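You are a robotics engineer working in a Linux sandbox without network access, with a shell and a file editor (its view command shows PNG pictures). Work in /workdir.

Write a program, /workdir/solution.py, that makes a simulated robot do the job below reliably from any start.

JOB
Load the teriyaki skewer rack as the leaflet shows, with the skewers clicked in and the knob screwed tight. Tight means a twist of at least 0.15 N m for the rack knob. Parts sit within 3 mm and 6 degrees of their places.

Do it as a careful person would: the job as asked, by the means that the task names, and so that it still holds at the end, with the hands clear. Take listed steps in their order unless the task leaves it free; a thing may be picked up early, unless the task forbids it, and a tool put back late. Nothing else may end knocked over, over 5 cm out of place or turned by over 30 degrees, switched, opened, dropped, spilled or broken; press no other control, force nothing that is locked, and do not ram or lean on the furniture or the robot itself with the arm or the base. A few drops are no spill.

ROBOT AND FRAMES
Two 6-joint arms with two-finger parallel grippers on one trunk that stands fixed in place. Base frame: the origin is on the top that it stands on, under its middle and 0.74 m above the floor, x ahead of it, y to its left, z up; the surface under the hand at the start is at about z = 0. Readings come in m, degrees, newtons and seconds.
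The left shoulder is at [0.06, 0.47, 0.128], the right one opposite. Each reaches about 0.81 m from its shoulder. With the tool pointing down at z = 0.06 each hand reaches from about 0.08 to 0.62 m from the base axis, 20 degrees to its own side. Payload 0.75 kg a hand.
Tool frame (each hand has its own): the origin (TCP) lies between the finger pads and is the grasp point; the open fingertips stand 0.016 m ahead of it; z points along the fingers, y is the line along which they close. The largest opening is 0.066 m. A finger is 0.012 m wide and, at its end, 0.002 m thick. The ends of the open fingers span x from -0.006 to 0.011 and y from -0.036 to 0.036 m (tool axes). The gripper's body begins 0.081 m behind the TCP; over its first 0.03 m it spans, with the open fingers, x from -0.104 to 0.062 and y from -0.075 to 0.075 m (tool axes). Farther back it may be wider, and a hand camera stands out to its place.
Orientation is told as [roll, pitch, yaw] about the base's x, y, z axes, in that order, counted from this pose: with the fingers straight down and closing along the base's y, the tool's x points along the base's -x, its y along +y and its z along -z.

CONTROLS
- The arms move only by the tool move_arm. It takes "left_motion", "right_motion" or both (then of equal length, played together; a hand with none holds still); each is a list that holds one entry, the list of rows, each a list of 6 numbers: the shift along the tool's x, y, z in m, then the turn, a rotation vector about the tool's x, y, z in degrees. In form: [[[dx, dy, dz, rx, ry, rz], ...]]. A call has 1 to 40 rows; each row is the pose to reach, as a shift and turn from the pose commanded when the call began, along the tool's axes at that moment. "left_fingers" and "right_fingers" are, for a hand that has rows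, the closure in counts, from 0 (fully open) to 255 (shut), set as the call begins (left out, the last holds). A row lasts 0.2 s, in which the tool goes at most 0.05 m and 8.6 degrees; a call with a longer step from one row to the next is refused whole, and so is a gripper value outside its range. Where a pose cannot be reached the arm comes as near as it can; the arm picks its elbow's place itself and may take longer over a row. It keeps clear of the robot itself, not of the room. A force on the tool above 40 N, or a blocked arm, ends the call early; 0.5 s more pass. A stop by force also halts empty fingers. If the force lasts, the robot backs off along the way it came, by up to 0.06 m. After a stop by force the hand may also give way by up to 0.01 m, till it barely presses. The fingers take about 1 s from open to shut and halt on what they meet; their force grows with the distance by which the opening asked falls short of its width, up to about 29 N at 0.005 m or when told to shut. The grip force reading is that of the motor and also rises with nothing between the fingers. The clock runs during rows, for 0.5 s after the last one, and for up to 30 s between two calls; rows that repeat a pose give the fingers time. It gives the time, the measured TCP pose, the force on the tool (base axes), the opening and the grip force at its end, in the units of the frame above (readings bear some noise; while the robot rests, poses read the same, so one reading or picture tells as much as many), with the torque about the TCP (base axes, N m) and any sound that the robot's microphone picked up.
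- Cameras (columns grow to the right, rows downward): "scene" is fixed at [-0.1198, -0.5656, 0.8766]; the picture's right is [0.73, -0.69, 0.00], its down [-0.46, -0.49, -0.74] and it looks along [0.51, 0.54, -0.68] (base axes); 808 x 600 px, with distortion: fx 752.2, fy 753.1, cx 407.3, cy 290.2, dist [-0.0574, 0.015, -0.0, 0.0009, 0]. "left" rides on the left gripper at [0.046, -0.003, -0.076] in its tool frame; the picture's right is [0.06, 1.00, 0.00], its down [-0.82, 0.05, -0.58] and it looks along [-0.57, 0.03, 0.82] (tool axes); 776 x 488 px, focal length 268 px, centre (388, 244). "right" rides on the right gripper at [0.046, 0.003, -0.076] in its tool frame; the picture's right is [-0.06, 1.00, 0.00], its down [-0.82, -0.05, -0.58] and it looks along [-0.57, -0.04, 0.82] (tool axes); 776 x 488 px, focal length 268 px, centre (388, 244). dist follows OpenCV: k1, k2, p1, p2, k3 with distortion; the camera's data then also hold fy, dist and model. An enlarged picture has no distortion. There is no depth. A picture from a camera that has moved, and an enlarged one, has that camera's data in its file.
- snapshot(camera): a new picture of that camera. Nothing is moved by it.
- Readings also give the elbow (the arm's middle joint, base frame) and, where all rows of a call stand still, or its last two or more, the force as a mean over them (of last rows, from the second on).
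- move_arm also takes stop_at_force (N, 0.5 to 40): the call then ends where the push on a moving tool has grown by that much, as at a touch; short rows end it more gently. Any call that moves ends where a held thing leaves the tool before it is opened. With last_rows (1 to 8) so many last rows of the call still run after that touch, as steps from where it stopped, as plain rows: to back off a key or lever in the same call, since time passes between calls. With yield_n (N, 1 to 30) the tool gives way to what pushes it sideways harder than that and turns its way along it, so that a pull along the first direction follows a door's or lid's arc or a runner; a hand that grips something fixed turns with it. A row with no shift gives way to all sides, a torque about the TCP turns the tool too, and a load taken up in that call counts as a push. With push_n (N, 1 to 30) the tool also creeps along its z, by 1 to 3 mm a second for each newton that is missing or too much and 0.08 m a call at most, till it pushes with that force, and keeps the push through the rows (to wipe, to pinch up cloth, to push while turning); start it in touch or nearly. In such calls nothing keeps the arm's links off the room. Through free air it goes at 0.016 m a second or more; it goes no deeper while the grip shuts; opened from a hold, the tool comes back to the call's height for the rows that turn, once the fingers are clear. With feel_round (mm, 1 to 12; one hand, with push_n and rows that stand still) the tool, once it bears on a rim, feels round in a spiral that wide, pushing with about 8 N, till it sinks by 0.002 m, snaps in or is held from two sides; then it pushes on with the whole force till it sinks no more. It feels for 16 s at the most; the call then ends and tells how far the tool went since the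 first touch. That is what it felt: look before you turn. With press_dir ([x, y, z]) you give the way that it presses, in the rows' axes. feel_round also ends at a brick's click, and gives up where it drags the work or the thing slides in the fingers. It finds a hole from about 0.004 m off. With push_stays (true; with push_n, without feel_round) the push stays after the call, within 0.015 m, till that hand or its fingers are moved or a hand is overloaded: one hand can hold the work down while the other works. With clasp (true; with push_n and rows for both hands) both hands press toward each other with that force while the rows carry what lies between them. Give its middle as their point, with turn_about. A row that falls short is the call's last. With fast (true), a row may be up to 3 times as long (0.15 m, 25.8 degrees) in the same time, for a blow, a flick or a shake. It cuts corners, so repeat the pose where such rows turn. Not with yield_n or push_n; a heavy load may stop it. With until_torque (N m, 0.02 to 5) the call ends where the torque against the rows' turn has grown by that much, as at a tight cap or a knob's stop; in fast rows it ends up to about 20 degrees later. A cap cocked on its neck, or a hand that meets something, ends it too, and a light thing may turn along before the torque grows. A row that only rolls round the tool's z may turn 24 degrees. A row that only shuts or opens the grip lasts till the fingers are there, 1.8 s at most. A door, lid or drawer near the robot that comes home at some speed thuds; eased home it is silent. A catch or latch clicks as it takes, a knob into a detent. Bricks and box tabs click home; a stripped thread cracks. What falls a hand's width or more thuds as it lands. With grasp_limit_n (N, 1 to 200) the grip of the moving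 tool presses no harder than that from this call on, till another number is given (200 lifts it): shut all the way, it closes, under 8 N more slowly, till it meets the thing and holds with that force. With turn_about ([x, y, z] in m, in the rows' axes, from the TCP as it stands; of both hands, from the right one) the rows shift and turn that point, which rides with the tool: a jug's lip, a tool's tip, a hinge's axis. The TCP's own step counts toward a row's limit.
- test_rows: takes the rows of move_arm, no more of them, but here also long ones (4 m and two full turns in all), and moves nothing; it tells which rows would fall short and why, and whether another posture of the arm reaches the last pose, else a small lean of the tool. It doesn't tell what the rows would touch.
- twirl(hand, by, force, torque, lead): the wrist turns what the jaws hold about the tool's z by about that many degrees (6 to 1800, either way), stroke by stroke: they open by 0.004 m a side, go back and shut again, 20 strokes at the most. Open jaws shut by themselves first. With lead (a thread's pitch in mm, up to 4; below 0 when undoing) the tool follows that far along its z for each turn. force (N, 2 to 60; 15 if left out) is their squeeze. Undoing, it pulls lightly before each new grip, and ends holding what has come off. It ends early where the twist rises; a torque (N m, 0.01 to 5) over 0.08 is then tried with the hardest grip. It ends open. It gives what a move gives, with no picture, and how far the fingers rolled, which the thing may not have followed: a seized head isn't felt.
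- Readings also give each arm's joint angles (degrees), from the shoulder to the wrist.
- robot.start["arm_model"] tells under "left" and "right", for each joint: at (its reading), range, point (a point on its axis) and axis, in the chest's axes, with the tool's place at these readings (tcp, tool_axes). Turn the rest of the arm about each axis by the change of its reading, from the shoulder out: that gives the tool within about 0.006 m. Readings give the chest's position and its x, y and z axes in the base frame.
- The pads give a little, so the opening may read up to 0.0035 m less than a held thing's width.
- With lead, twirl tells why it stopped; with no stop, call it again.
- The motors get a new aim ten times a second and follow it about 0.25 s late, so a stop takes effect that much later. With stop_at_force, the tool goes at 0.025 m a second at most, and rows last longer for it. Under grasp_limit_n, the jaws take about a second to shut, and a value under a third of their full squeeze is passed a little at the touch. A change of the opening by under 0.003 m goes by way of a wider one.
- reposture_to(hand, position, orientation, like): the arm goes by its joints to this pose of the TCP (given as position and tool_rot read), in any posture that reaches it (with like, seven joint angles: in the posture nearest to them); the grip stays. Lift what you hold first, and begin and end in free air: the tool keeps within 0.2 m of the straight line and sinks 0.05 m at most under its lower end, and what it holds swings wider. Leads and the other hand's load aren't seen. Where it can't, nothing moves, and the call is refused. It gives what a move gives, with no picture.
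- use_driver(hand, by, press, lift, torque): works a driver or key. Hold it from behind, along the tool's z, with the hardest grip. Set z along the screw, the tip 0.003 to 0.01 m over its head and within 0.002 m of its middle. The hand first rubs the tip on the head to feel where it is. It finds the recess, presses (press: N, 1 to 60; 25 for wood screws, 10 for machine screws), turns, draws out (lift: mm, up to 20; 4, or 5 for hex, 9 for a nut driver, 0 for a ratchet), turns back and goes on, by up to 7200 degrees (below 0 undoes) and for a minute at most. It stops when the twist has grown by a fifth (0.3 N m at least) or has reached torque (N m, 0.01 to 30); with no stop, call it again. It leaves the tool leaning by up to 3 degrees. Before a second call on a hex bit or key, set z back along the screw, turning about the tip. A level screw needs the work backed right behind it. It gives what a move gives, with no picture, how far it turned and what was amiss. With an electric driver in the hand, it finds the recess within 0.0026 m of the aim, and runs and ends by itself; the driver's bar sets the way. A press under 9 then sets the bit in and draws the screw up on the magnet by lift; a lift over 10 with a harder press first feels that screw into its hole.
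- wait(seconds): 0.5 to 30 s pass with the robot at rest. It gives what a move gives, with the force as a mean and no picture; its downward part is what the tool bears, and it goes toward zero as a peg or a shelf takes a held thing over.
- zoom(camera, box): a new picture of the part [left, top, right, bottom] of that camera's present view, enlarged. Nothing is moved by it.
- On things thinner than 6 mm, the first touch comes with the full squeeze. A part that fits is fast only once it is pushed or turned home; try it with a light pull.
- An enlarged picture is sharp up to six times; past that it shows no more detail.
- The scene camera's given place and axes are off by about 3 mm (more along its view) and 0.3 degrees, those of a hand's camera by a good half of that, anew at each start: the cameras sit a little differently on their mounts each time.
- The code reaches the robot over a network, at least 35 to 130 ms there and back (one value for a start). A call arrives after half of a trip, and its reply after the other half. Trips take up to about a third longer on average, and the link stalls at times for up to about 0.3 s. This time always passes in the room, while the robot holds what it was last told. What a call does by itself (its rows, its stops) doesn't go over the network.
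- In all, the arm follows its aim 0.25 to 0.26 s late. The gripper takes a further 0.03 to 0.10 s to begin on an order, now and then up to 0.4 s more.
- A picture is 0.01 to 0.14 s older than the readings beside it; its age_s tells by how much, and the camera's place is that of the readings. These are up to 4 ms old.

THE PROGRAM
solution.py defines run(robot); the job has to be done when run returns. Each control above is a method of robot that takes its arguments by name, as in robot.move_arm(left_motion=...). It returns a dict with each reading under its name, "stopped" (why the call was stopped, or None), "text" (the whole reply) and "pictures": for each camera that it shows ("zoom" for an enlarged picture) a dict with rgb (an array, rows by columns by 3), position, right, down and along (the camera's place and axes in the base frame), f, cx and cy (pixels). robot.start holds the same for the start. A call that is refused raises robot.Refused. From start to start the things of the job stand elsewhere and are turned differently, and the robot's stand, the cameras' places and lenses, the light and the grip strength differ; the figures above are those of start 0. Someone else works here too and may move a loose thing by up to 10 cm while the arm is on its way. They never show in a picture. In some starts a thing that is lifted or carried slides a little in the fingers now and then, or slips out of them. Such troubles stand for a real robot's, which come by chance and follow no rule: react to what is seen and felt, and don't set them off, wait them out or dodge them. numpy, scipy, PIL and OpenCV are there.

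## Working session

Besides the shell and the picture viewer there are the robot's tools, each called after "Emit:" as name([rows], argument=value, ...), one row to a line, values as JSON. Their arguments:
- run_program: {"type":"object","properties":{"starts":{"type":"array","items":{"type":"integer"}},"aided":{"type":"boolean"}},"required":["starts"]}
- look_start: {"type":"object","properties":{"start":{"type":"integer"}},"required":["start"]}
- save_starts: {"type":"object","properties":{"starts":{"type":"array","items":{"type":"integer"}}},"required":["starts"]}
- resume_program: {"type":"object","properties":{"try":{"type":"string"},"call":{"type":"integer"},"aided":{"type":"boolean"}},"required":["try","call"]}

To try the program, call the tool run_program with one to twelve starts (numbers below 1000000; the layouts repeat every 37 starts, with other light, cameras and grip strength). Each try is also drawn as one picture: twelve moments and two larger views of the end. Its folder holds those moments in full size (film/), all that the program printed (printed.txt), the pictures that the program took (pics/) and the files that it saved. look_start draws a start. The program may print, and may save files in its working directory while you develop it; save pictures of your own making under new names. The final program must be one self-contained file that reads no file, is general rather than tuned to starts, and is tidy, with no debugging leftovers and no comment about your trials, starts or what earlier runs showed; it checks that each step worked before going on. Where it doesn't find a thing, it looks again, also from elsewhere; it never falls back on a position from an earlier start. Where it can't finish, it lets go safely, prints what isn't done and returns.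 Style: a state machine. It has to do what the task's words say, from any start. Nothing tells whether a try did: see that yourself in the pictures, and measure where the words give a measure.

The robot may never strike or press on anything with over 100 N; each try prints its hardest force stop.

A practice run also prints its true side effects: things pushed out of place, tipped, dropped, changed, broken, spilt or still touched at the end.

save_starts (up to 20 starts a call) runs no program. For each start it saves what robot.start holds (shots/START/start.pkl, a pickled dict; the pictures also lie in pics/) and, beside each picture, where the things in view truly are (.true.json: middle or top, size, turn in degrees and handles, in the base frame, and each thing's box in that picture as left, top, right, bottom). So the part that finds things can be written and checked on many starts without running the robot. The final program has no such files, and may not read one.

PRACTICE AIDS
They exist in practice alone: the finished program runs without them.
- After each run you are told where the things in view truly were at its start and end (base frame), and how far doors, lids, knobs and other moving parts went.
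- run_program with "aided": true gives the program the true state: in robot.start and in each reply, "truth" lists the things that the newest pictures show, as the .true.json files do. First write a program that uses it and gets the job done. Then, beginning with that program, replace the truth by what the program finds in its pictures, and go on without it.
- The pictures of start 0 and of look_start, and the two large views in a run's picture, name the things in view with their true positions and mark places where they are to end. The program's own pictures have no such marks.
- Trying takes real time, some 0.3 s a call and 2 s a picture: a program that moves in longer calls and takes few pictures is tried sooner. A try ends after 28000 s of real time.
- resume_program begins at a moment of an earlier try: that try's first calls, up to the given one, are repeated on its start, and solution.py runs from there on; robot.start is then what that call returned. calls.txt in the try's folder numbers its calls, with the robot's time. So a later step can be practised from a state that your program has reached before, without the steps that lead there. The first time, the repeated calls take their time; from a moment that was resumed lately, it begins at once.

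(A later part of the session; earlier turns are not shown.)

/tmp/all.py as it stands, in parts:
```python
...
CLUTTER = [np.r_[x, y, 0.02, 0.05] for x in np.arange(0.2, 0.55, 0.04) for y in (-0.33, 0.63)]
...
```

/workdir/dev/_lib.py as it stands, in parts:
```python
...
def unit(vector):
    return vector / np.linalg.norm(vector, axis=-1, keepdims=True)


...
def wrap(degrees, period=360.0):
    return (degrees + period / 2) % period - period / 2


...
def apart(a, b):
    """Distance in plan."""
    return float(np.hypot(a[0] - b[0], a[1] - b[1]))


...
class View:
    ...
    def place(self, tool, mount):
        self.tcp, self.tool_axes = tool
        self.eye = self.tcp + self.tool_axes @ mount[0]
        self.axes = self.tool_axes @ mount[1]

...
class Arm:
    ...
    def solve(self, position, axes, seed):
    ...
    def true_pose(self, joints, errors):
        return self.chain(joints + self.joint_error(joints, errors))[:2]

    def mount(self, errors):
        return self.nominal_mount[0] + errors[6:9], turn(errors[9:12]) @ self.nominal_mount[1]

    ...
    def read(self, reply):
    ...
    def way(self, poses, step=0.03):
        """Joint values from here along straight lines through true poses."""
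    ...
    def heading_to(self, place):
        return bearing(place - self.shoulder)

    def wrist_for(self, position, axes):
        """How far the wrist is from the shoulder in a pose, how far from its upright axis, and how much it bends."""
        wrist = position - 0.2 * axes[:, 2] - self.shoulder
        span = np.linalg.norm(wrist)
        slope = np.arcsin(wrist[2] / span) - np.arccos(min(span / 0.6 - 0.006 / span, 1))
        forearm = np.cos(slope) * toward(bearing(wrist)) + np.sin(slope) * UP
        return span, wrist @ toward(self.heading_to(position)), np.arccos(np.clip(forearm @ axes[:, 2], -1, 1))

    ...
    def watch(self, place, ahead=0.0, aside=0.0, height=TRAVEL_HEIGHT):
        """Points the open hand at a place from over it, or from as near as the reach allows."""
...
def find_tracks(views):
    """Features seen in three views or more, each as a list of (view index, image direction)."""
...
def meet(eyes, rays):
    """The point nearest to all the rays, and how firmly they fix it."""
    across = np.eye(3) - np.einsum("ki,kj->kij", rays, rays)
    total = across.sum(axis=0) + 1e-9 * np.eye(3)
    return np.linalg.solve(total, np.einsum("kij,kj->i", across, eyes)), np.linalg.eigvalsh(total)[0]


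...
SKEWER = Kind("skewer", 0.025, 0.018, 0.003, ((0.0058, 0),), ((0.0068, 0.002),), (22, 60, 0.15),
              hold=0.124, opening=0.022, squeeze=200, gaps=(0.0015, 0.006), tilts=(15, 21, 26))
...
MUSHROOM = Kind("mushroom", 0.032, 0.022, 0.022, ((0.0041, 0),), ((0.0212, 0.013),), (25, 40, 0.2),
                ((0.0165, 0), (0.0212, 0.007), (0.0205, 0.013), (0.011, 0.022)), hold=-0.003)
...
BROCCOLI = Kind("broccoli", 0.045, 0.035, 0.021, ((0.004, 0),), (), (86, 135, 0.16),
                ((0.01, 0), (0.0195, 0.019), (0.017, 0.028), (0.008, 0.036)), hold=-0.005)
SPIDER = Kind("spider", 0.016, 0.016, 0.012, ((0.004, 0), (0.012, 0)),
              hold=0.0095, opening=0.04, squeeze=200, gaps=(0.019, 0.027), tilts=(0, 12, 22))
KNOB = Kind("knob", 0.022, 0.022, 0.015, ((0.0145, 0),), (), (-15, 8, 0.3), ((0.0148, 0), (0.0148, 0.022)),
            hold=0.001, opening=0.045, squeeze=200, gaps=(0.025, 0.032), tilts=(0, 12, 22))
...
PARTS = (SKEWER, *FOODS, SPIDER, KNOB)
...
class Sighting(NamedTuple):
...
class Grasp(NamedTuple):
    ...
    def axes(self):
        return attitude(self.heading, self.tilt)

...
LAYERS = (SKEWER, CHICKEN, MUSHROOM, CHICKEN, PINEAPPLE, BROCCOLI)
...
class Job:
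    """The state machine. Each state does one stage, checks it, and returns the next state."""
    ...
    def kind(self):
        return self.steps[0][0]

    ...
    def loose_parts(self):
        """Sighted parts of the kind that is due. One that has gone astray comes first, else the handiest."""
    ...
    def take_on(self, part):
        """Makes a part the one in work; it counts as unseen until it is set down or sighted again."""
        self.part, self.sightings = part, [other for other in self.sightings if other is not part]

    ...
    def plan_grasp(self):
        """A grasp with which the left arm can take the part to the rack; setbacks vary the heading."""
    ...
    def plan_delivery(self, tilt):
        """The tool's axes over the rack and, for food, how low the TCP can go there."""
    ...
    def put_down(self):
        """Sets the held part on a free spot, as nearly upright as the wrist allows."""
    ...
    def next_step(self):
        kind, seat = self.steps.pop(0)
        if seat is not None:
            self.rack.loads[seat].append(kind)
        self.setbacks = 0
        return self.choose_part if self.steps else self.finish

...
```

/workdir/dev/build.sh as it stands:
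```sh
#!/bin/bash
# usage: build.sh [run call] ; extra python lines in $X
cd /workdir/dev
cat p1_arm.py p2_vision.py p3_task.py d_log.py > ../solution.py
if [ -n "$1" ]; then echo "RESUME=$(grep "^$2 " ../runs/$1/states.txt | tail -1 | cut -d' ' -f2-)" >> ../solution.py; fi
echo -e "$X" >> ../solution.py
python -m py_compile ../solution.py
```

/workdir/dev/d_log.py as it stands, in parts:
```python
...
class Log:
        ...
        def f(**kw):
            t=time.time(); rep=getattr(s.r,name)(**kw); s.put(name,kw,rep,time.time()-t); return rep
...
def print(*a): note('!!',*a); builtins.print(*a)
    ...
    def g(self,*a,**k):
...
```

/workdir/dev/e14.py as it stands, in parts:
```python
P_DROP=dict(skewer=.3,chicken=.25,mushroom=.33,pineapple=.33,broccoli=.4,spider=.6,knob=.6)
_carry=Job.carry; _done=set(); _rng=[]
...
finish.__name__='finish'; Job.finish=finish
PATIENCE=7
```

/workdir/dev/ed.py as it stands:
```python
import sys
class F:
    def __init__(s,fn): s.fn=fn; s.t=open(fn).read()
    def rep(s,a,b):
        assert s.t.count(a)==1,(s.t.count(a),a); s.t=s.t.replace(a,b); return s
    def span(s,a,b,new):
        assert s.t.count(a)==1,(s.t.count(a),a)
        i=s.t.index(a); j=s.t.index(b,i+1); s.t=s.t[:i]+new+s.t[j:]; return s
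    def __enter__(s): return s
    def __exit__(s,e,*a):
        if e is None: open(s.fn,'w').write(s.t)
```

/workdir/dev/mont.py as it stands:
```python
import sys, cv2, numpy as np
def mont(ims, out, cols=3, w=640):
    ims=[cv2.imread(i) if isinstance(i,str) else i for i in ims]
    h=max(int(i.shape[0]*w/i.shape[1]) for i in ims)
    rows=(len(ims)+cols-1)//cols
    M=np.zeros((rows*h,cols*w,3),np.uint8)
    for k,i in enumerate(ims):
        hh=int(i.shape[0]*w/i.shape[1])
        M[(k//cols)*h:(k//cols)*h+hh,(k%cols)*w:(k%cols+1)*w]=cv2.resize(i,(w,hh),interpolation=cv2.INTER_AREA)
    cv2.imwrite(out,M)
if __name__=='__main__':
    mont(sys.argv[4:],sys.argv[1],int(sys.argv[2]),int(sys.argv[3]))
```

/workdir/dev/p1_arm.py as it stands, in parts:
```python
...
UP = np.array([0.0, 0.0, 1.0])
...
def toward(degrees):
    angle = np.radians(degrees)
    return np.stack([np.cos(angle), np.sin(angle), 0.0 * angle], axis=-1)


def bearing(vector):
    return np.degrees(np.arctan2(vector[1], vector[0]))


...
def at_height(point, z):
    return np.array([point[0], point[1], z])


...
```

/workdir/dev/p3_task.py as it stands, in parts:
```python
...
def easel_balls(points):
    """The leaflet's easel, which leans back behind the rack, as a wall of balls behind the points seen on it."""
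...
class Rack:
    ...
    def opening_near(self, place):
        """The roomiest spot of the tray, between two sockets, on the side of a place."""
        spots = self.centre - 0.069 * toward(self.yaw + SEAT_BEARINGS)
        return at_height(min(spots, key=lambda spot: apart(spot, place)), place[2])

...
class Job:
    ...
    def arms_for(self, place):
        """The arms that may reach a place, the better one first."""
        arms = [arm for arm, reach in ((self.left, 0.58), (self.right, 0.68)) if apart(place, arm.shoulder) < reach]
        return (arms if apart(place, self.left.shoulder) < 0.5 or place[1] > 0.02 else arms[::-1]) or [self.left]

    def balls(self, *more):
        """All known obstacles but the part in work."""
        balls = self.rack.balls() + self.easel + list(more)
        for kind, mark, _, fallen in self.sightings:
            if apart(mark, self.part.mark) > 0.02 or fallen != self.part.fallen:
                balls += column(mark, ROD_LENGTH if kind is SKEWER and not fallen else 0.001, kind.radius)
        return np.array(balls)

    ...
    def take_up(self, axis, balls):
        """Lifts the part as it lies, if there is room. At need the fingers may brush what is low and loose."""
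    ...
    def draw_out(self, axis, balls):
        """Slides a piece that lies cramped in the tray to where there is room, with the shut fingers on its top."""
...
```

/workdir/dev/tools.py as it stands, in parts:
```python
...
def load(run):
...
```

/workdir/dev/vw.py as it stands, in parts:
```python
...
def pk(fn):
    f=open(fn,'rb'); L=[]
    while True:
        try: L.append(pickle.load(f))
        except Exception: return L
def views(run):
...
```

```bash
cd /workdir/dev && cat > fk.py <<'E'
from vw import *
import _lib,time
def easel_of(run,arm):
    fn=f'/tmp/easel_{run}.pkl'
    if not os.path.exists(fn):
        V=[v for v in views(run) if v.by=='calibrate_arms' and v.side=='left']
        for v in V: v.place(arm.true_pose(v.joints,arm.errors),arm.mount(arm.errors))
        P=[]
        for t in find_tracks(V):
            eyes=np.array([V[i].eye for i,_ in t]); rays=np.array([unit(V[i].axes@np.r_[x,1]) for i,x in t]); p,f=meet(eyes,rays)
            if f>.01 and np.linalg.norm(np.cross(p-eyes,rays),axis=1).max()<.0015: P+=[p]*len(t)
        pickle.dump(np.array(P),open(fn,'wb'))
    return easel_balls(pickle.load(open(fn,'rb')))
def mkjob(run):
    d=pk(f'/workdir/runs/{run}/log.pkl')[0][3]
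    class R:
        start=d; n=0
        def test_rows(s,**k): s.n+=1; return ''
    job=Job(R()); S=eval(open(f'/workdir/runs/{run}/states.txt').readline().split(' ',1)[1]); K={k.name:k for k in PARTS}
    for a in (job.left,job.right):
        a.errors=np.array(S['arms'][a.side]['errors']); a.read(d); a.worst=0
        def move(*poses,a=a,step=.03,**k):
            w=a.way(poses,step); a.joints=w[-1]; a.tcp,a.axes=a.true_pose(a.joints,a.errors); W=np.degrees(w)
            if W[:,4].max()>124 or W[:,4].min()<8 or np.abs(W[:,[0,3,5]]).max()>172 or np.abs(np.diff(W,axis=0)).max()>35: print('   LIMIT',a.side,sys._getframe(1).f_code.co_name,W.min(0).round(),W.max(0).round())
        a.move=move; a.come_down=a.lower=lambda p,x,a=a,**k:a.move((p,x)); a.look=lambda:0
        def grip(g,a=a,**k): a.gap=g or .038
        a.grip=grip
    for k in('sightings','laid_out'): setattr(job,k,[Sighting(K[n],np.array(m),y,f) for n,m,y,f in S[k]])
    for k,v in S['rack'].items(): setattr(job.rack,k,np.array(v))
    job.rack.yaw=S['yaw']; job.easel=list(np.array(S['easel'])) if 'easel' in S else easel_of(run,job.left)
    return job
E
cat > t22.py <<'E'
from fk import *
for s in range(37,49):
    job=mkjob(f'031_start{s}'); o=[]; t=time.time()
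    a=job.left; assert abs(a.wrist_for(a.tcp,a.axes)[2]-a.solve(a.tcp,a.axes,a.joints)[4])<.03
    a.watch(job.rack.centre)
    while job.steps:
        P=job.loose_parts()
        if not P: o.append(job.kind.name[:2]+':NONE')
        else:
            job.part=P[0]; g=job.plan_grasp(); job.take_on(P[0])
            if g:
                ax,h=job.plan_delivery(g.tilt)
                o.append('%s:%d/%d>%d'%(job.kind.name[:2],g.tilt,wrap(g.heading-a.heading_to(P[0].mark)),h*1e3))
            else: o.append(job.kind.name[:2]+':--(%.2f)'%apart(P[0].mark,a.shoulder))
        job.next_step()
    print(s,*o,round(time.time()-t))
E
python t22.py
```

```text
37 sk:15/25>153 sk:15/25>153 sk:15/0>153 ch:15/0>139 ch:15/0>124 ch:15/0>124 mu:15/0>139 mu:15/0>124 mu:30/0>124 ch:15/0>139 ch:15/0>124 ch:15/0>124 pi:15/0>139 pi:23/0>124 pi:--(0.70) br:15/0>151 br:30/0>151 br:--(0.73) sp:0/10>186 kn:0/0>178 1
38 sk:15/25>154 sk:15/25>154 sk:15/0>154 ch:15/75>140 ch:15/0>125 ch:15/-25>125 mu:15/0>140 mu:23/0>125 mu:--(0.72) ch:15/0>140 ch:15/0>125 ch:15/0>125 pi:15/0>140 pi:30/0>125 pi:--(0.74) br:23/25>152 br:--(0.70) br:--(0.77) sp:0/-7>187 kn:0/-50>179 1
39 sk:15/25>153 sk:15/25>153 sk:15/0>153 ch:15/0>139 ch:15/0>124 ch:15/0>124 mu:15/0>139 mu:15/0>124 mu:30/0>124 ch:15/0>139 ch:15/0>124 ch:15/0>124 pi:15/0>139 pi:15/0>124 pi:--(0.69) br:15/0>151 br:30/0>151 br:--(0.72) sp:0/34>186 kn:0/-75>178 1
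40 sk:15/25>156 sk:15/25>156 sk:15/0>156 ch:15/0>142 ch:15/0>127 ch:15/0>127 mu:15/0>142 mu:15/0>127 mu:30/0>127 ch:15/0>142 ch:15/0>127 ch:15/0>127 pi:15/0>142 pi:23/0>128 pi:--(0.69) br:15/0>154 br:30/0>154 br:--(0.73) sp:0/-2>190 kn:0/25>181 1
41 sk:15/25>152 sk:15/25>152 sk:15/0>152 ch:15/0>138 ch:15/0>123 ch:15/0>123 mu:15/0>138 mu:15/0>123 mu:--(0.68) ch:15/0>138 ch:15/0>123 ch:15/0>123 pi:15/0>138 pi:30/0>123 pi:--(0.72) br:23/0>150 br:--(0.70) br:--(0.76) sp:0/1>185 kn:0/-100>177 1
42 sk:15/25>151 sk:15/25>151 sk:15/0>151 ch:15/0>137 ch:15/0>122 ch:15/0>122 mu:15/0>137 mu:15/0>122 mu:--(0.69) ch:15/0>137 ch:15/0>122 ch:15/0>122 pi:15/0>137 pi:23/0>123 pi:--(0.71) br:15/0>149 br:15/0>149 br:--(0.68) sp:0/-1>185 kn:0/0>176 1
43 sk:15/25>154 sk:15/25>154 sk:15/0>154 ch:15/0>140 ch:15/0>125 ch:15/0>125 mu:15/0>140 mu:15/0>125 mu:30/0>125 ch:15/0>140 ch:15/0>125 ch:15/0>125 pi:15/0>140 pi:23/0>126 pi:--(0.70) br:15/0>152 br:30/0>152 br:--(0.73) sp:0/1>188 kn:0/0>179 1
44 sk:15/25>155 sk:15/25>155 sk:15/0>155 ch:15/75>141 ch:15/0>126 ch:15/0>126 mu:15/0>141 mu:15/-25>126 mu:23/0>126 ch:15/0>141 ch:15/0>126 ch:15/0>126 pi:15/0>141 pi:15/0>127 pi:30/0>127 br:15/0>153 br:--(0.64) br:--(0.70) sp:0/-2>189 kn:0/0>180 1
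45 sk:15/25>153 sk:15/25>153 sk:15/0>153 ch:15/0>139 ch:15/0>124 ch:15/0>124 mu:15/0>139 mu:15/0>124 mu:30/0>124 ch:15/0>139 ch:15/0>124 ch:15/0>124 pi:15/0>139 pi:23/0>125 pi:--(0.70) br:15/0>151 br:30/0>151 br:--(0.72) sp:0/-3>187 kn:0/-100>178 1
46 sk:15/25>152 sk:15/25>152 sk:15/0>152 ch:15/0>123 ch:15/0>123 ch:15/0>123 mu:15/0>123 mu:15/0>123 mu:23/0>123 ch:15/0>123 ch:15/0>123 ch:15/0>123 pi:15/0>123 pi:15/0>123 pi:30/0>123 br:15/0>150 br:23/0>150 br:--(0.70) sp:0/1>185 kn:0/-50>177 2
47 sk:15/25>155 sk:15/25>155 sk:15/0>155 ch:15/0>141 ch:15/0>126 ch:15/0>126 mu:15/0>141 mu:15/0>126 mu:30/0>126 ch:15/0>141 ch:15/0>126 ch:15/0>126 pi:15/25>141 pi:23/0>126 pi:--(0.69) br:15/0>153 br:30/0>153 br:--(0.72) sp:0/10>188 kn:0/0>180 1
48 sk:15/25>155 sk:15/25>155 sk:15/0>155 ch:15/0>141 ch:15/0>126 ch:15/0>126 mu:15/0>141 mu:15/0>126 mu:30/0>126 ch:15/0>141 ch:15/0>126 ch:15/0>126 pi:15/25>141 pi:23/0>126 pi:--(0.69) br:15/0>153 br:30/0>153 br:--(0.72) sp:0/-1>188 kn:0/0>180 1
```

```bash
cd /workdir/dev && cat > t23.py <<'E'
from fk import *
import collections
rng=np.random.default_rng(1); res=collections.Counter(); log=[]
_lib.note=lambda *a: log.append(a)
def trial(job,kind,c,axis,depth=0):
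    job.steps=[(kind,1)]; part=Sighting(kind,c+kind.height/2*axis,0,True); job.part=part
    for arm in map(job.use,job.arms_for(c)):
        for ang in (90,-90,180,0): arm.watch(part.mark,*.075*toward(ang)[:2])
        balls=job.balls(*CLUTTER)
        if job.take_up(axis,balls):
            r=[l for l in log if l[0]=='rescue'][-1]; job.look_for_it=lambda s:s
            try: s=job.put_down(); job.laid_out.pop(); p=[l for l in log if l[0]=='put'][-1]; s='(%.0f,%.0f)x%s'%(*s[:2]*1e3,p[3])
            except Setback: s='NOSPOT'
            return '%s t%d%+d sl%d %s'%(arm.side[0],r[1][1],r[1][3],r[4]*1e3,s)
        if job.draw_out(axis,balls):
            r=[l for l in log if l[0]=='draw'][-1]
            return 'draw %s%s > '%(arm.side[0],r[3:])+trial(job,kind,job.rack.opening_near(c),axis)
    return 'NO'
for s in (37,38,40,43):
    job=mkjob(f'031_start{s}'); rack=job.rack; all_=list(job.sightings)
    for i in range(14):
        layer=rng.integers(1,6); kind=LAYERS[layer]; rack.loads=[list(LAYERS[:layer+(k==0)]) for k in range(3)]
        job.sightings=[p for p in all_ if p.kind in LAYERS[layer+1:]+(KNOB,SPIDER)]
        while 1:
            if i<9:
                p=at_height(rack.centre+np.r_[rng.uniform(-.07,.07,2),0],.01)
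                if .028<apart(p,rack.centre)<.069 and min(apart(p,s) for s in rack.seats)>.038: break
            else:
                p=np.r_[rng.uniform(.08,.46),rng.uniform(-.22,.42),0]
                if apart(p,rack.centre)>.12 and apart(p,job.left.shoulder)>.11 and min(apart(p,q.mark) for q in job.sightings)>.042: break
        tilt=rng.choice([57,77]) if kind is BROCCOLI else rng.choice([0,180]) if kind is MUSHROOM else rng.choice([0,0,90])
        axis=UP if tilt==0 else np.cos(np.radians(tilt))*UP+np.sin(np.radians(tilt))*toward(rng.uniform(0,360))
        p[2]+=kind.height/2 if tilt in(0,180) else .018; t=time.time()
        r=trial(job,kind,p,axis)
        print(s,kind.name[:2],layer,tilt,'tray r%.0f b%.0f'%(apart(p,rack.centre)*1e3,bearing(p-rack.centre)) if i<9 else (p[:2]*1e3).round(),r,round(time.time()-t))
E
python t23.py
```

```text
Traceback (most recent call last):
  File "/workdir/dev/t23.py", line 4, in <module>
    _lib.note=lambda *a: log.append(a)
    ^^^^
NameError: name '_lib' is not defined
```

```bash
cd /workdir/dev && sed -i 's/^import collections/import collections,_lib/' t23.py && timeout 550 python t23.py
```

```text
37 ch 3 0 tray r68 b-23 NO 2
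37 br 5 57 tray r48 b-15 draw l(30, 15, 0) > l t30+20 sl2 (309,396)x1 1
37 ch 1 0 tray r36 b9 NO 1
37 br 5 57 tray r44 b-108 draw l(30, -15, 0) > l t-20-18 sl0 (150,55)x1 1
37 ch 1 90 tray r32 b10 draw l(30, 0, 90) > l t30+34 sl2 (150,55)x1 2
37 pi 4 0 tray r66 b2 l t30+0 sl2 (309,396)x1 1
37 mu 2 0 tray r48 b2 NO 1
37 pi 4 0 tray r50 b-127 draw l(30, 0, 180) > l t-20+0 sl2 (150,55)x1 2
37 pi 4 0 tray r56 b-11 draw l(30, 0, 0) > l t30+0 sl5 (309,396)x1 3
37 ch 3 0 [ 89. 211.] l t10+0 sl0 (150,105)x1 0
37 ch 3 90 [394. 347.] l t50-90 sl0 (309,396)x1 0
37 mu 2 0 [223. -17.] r t10+0 sl0 (250,-30)x1 0
37 ch 1 90 [148.  34.] l t-30+90 sl0 (150,55)x1 0
37 pi 4 0 [ 240. -152.] r t10+0 sl0 (250,-30)x1 0
38 mu 2 180 tray r36 b118 draw l(30, 0, 180) > l t-10-42 sl2 (150,155)x1 1
38 ch 1 0 tray r55 b20 draw l(30, 30, 0) > l t-10+0 sl2 (150,105)x1 3
38 ch 1 90 tray r50 b-137 l t50-90 sl5 (150,105)x1 2
38 br 5 57 tray r58 b-109 draw l(20, 0, 180) > l t-20-18 sl0 (150,80)x1 1
38 ch 3 0 tray r37 b-135 draw l(30, 0, 180) > l t-20+0 sl2 (150,80)x1 3
38 br 5 77 tray r65 b-128 l t-20+65 sl2 (150,105)x1 1
38 mu 2 180 tray r47 b127 l t40+28 sl5 (150,155)x1 1
38 br 5 57 tray r67 b-12 NO 1
38 pi 4 90 tray r61 b128 l t40-90 sl2 (234,260)x1 1
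38 br 5 77 [318. 224.] l t50-77 sl0 (234,260)x1 0
38 ch 3 0 [230. 382.] l t10+0 sl0 (234,260)x1 0
38 br 5 57 [456. 265.] l t40-57 sl0 (234,260)x1 0
38 br 5 77 [225.  24.] l t50-77 sl0 (150,80)x1 0
38 ch 1 0 [ 424. -209.] r t-10+0 sl0 (150,55)x1 0
40 pi 4 0 tray r51 b17 NO 2
40 mu 2 180 tray r44 b111 draw l(20, 0, 180) > l t-10-42 sl2 (175,205)x1 2
40 mu 2 180 tray r50 b127 l t40-92 sl5 (175,205)x1 1
40 ch 3 0 tray r65 b5 NO 2
40 ch 3 90 tray r60 b-121 l t-40+90 sl2 (175,205)x1 1
40 ch 3 0 tray r47 b-135 draw l(30, 0, 180) > l t-20+0 sl5 (175,205)x1 3
40 pi 4 0 tray r56 b-114 l t40+0 sl5 (175,205)x1 1
40 ch 1 0 tray r57 b113 draw l(20, 0, 180) > l t-10+0 sl2 (175,205)x1 2
40 ch 3 0 tray r63 b22 draw l(30, 30, 0) > NO 3
40 ch 3 90 [ 142. -205.] r t-30+90 sl0 (150,55)x1 0
40 mu 2 180 [213. 263.] l t50-102 sl0 (175,230)x1 0
40 pi 4 0 [185. 132.] l t10+0 sl0 (150,180)x1 0
40 ch 3 0 [270.  52.] l t10+0 sl0 (150,55)x1 0
40 pi 4 0 [316. -60.] r t10+0 sl0 (280,-9)x1 0
43 ch 3 0 tray r66 b18 draw l(20, 30, 90) > NO 3
43 ch 1 0 tray r65 b-129 l t-10+0 sl2 (150,80)x1 1
43 pi 4 90 tray r45 b-137 draw l(30, 15, 180) > l t-20+88 sl0 (150,80)x1 2
43 mu 2 180 tray r68 b141 draw l(20, -15, 180) > l t-10-42 sl2 (150,80)x1 2
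43 br 5 57 tray r58 b2 draw l(30, 15, 0) > NO 2
43 mu 2 0 tray r54 b-101 l t40+0 sl5 (150,80)x1 1
43 mu 2 180 tray r65 b108 l t30+38 sl5 (150,80)x1 1
43 ch 1 90 tray r66 b-122 l t-40+90 sl0 (150,80)x1 1
43 ch 1 0 tray r31 b-115 draw l(30, 0, 180) > l t-10+0 sl2 (150,80)x1 2
43 ch 1 90 [189. 386.] l t-20+88 sl0 (225,280)x1 0
43 br 5 77 [162. -14.] l t-30+77 sl0 (150,55)x1 0
43 ch 1 0 [145. 173.] l t10+0 sl0 (150,105)x1 0
43 mu 2 0 [115. -86.] r t10+0 sl0 (263,-25)x1 0
43 pi 4 90 [356. 336.] l t-30+90 sl0 (310,356)x1 0
```

```bash
cd /workdir/dev && cat > e.py <<'E'
from ed import F
with F('p3_task.py') as f:
    f.rep("        balls = self.rack.balls() + self.easel + list(more)\n",
"""        block = [np.r_[at_height(part.mark, 0), SKEWER.level] for part in self.laid_out
                 if part.kind is SKEWER and part.mark[2] > SKEWER.height + 0.003]
        balls = self.rack.balls() + self.easel + block + list(more)
""")
with F('e14.py') as f:
    f.rep("P_DROP=dict(skewer=.3,chicken=.25,mushroom=.33,pineapple=.33,broccoli=.4,spider=.6,knob=.6)","P_DROP=dict(skewer=.2,chicken=.12,mushroom=.25,pineapple=.2,broccoli=.33,spider=.4,knob=.4)")
    f.rep("PATIENCE=7","PATIENCE=8")
E
python e.py; python t22.py | cut -c1-20,250-; X="$(cat e14.py)" ./build.sh
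```

```text
37 sk:15/25>153 sk:1
38 sk:15/25>154 sk:1 1
39 sk:15/25>153 sk:1
40 sk:15/25>156 sk:1
41 sk:15/25>152 sk:1
42 sk:15/25>151 sk:1
43 sk:15/25>154 sk:1
44 sk:15/25>155 sk:1
45 sk:15/25>153 sk:1
46 sk:15/25>152 sk:1
47 sk:15/25>155 sk:1
48 sk:15/25>155 sk:1
```

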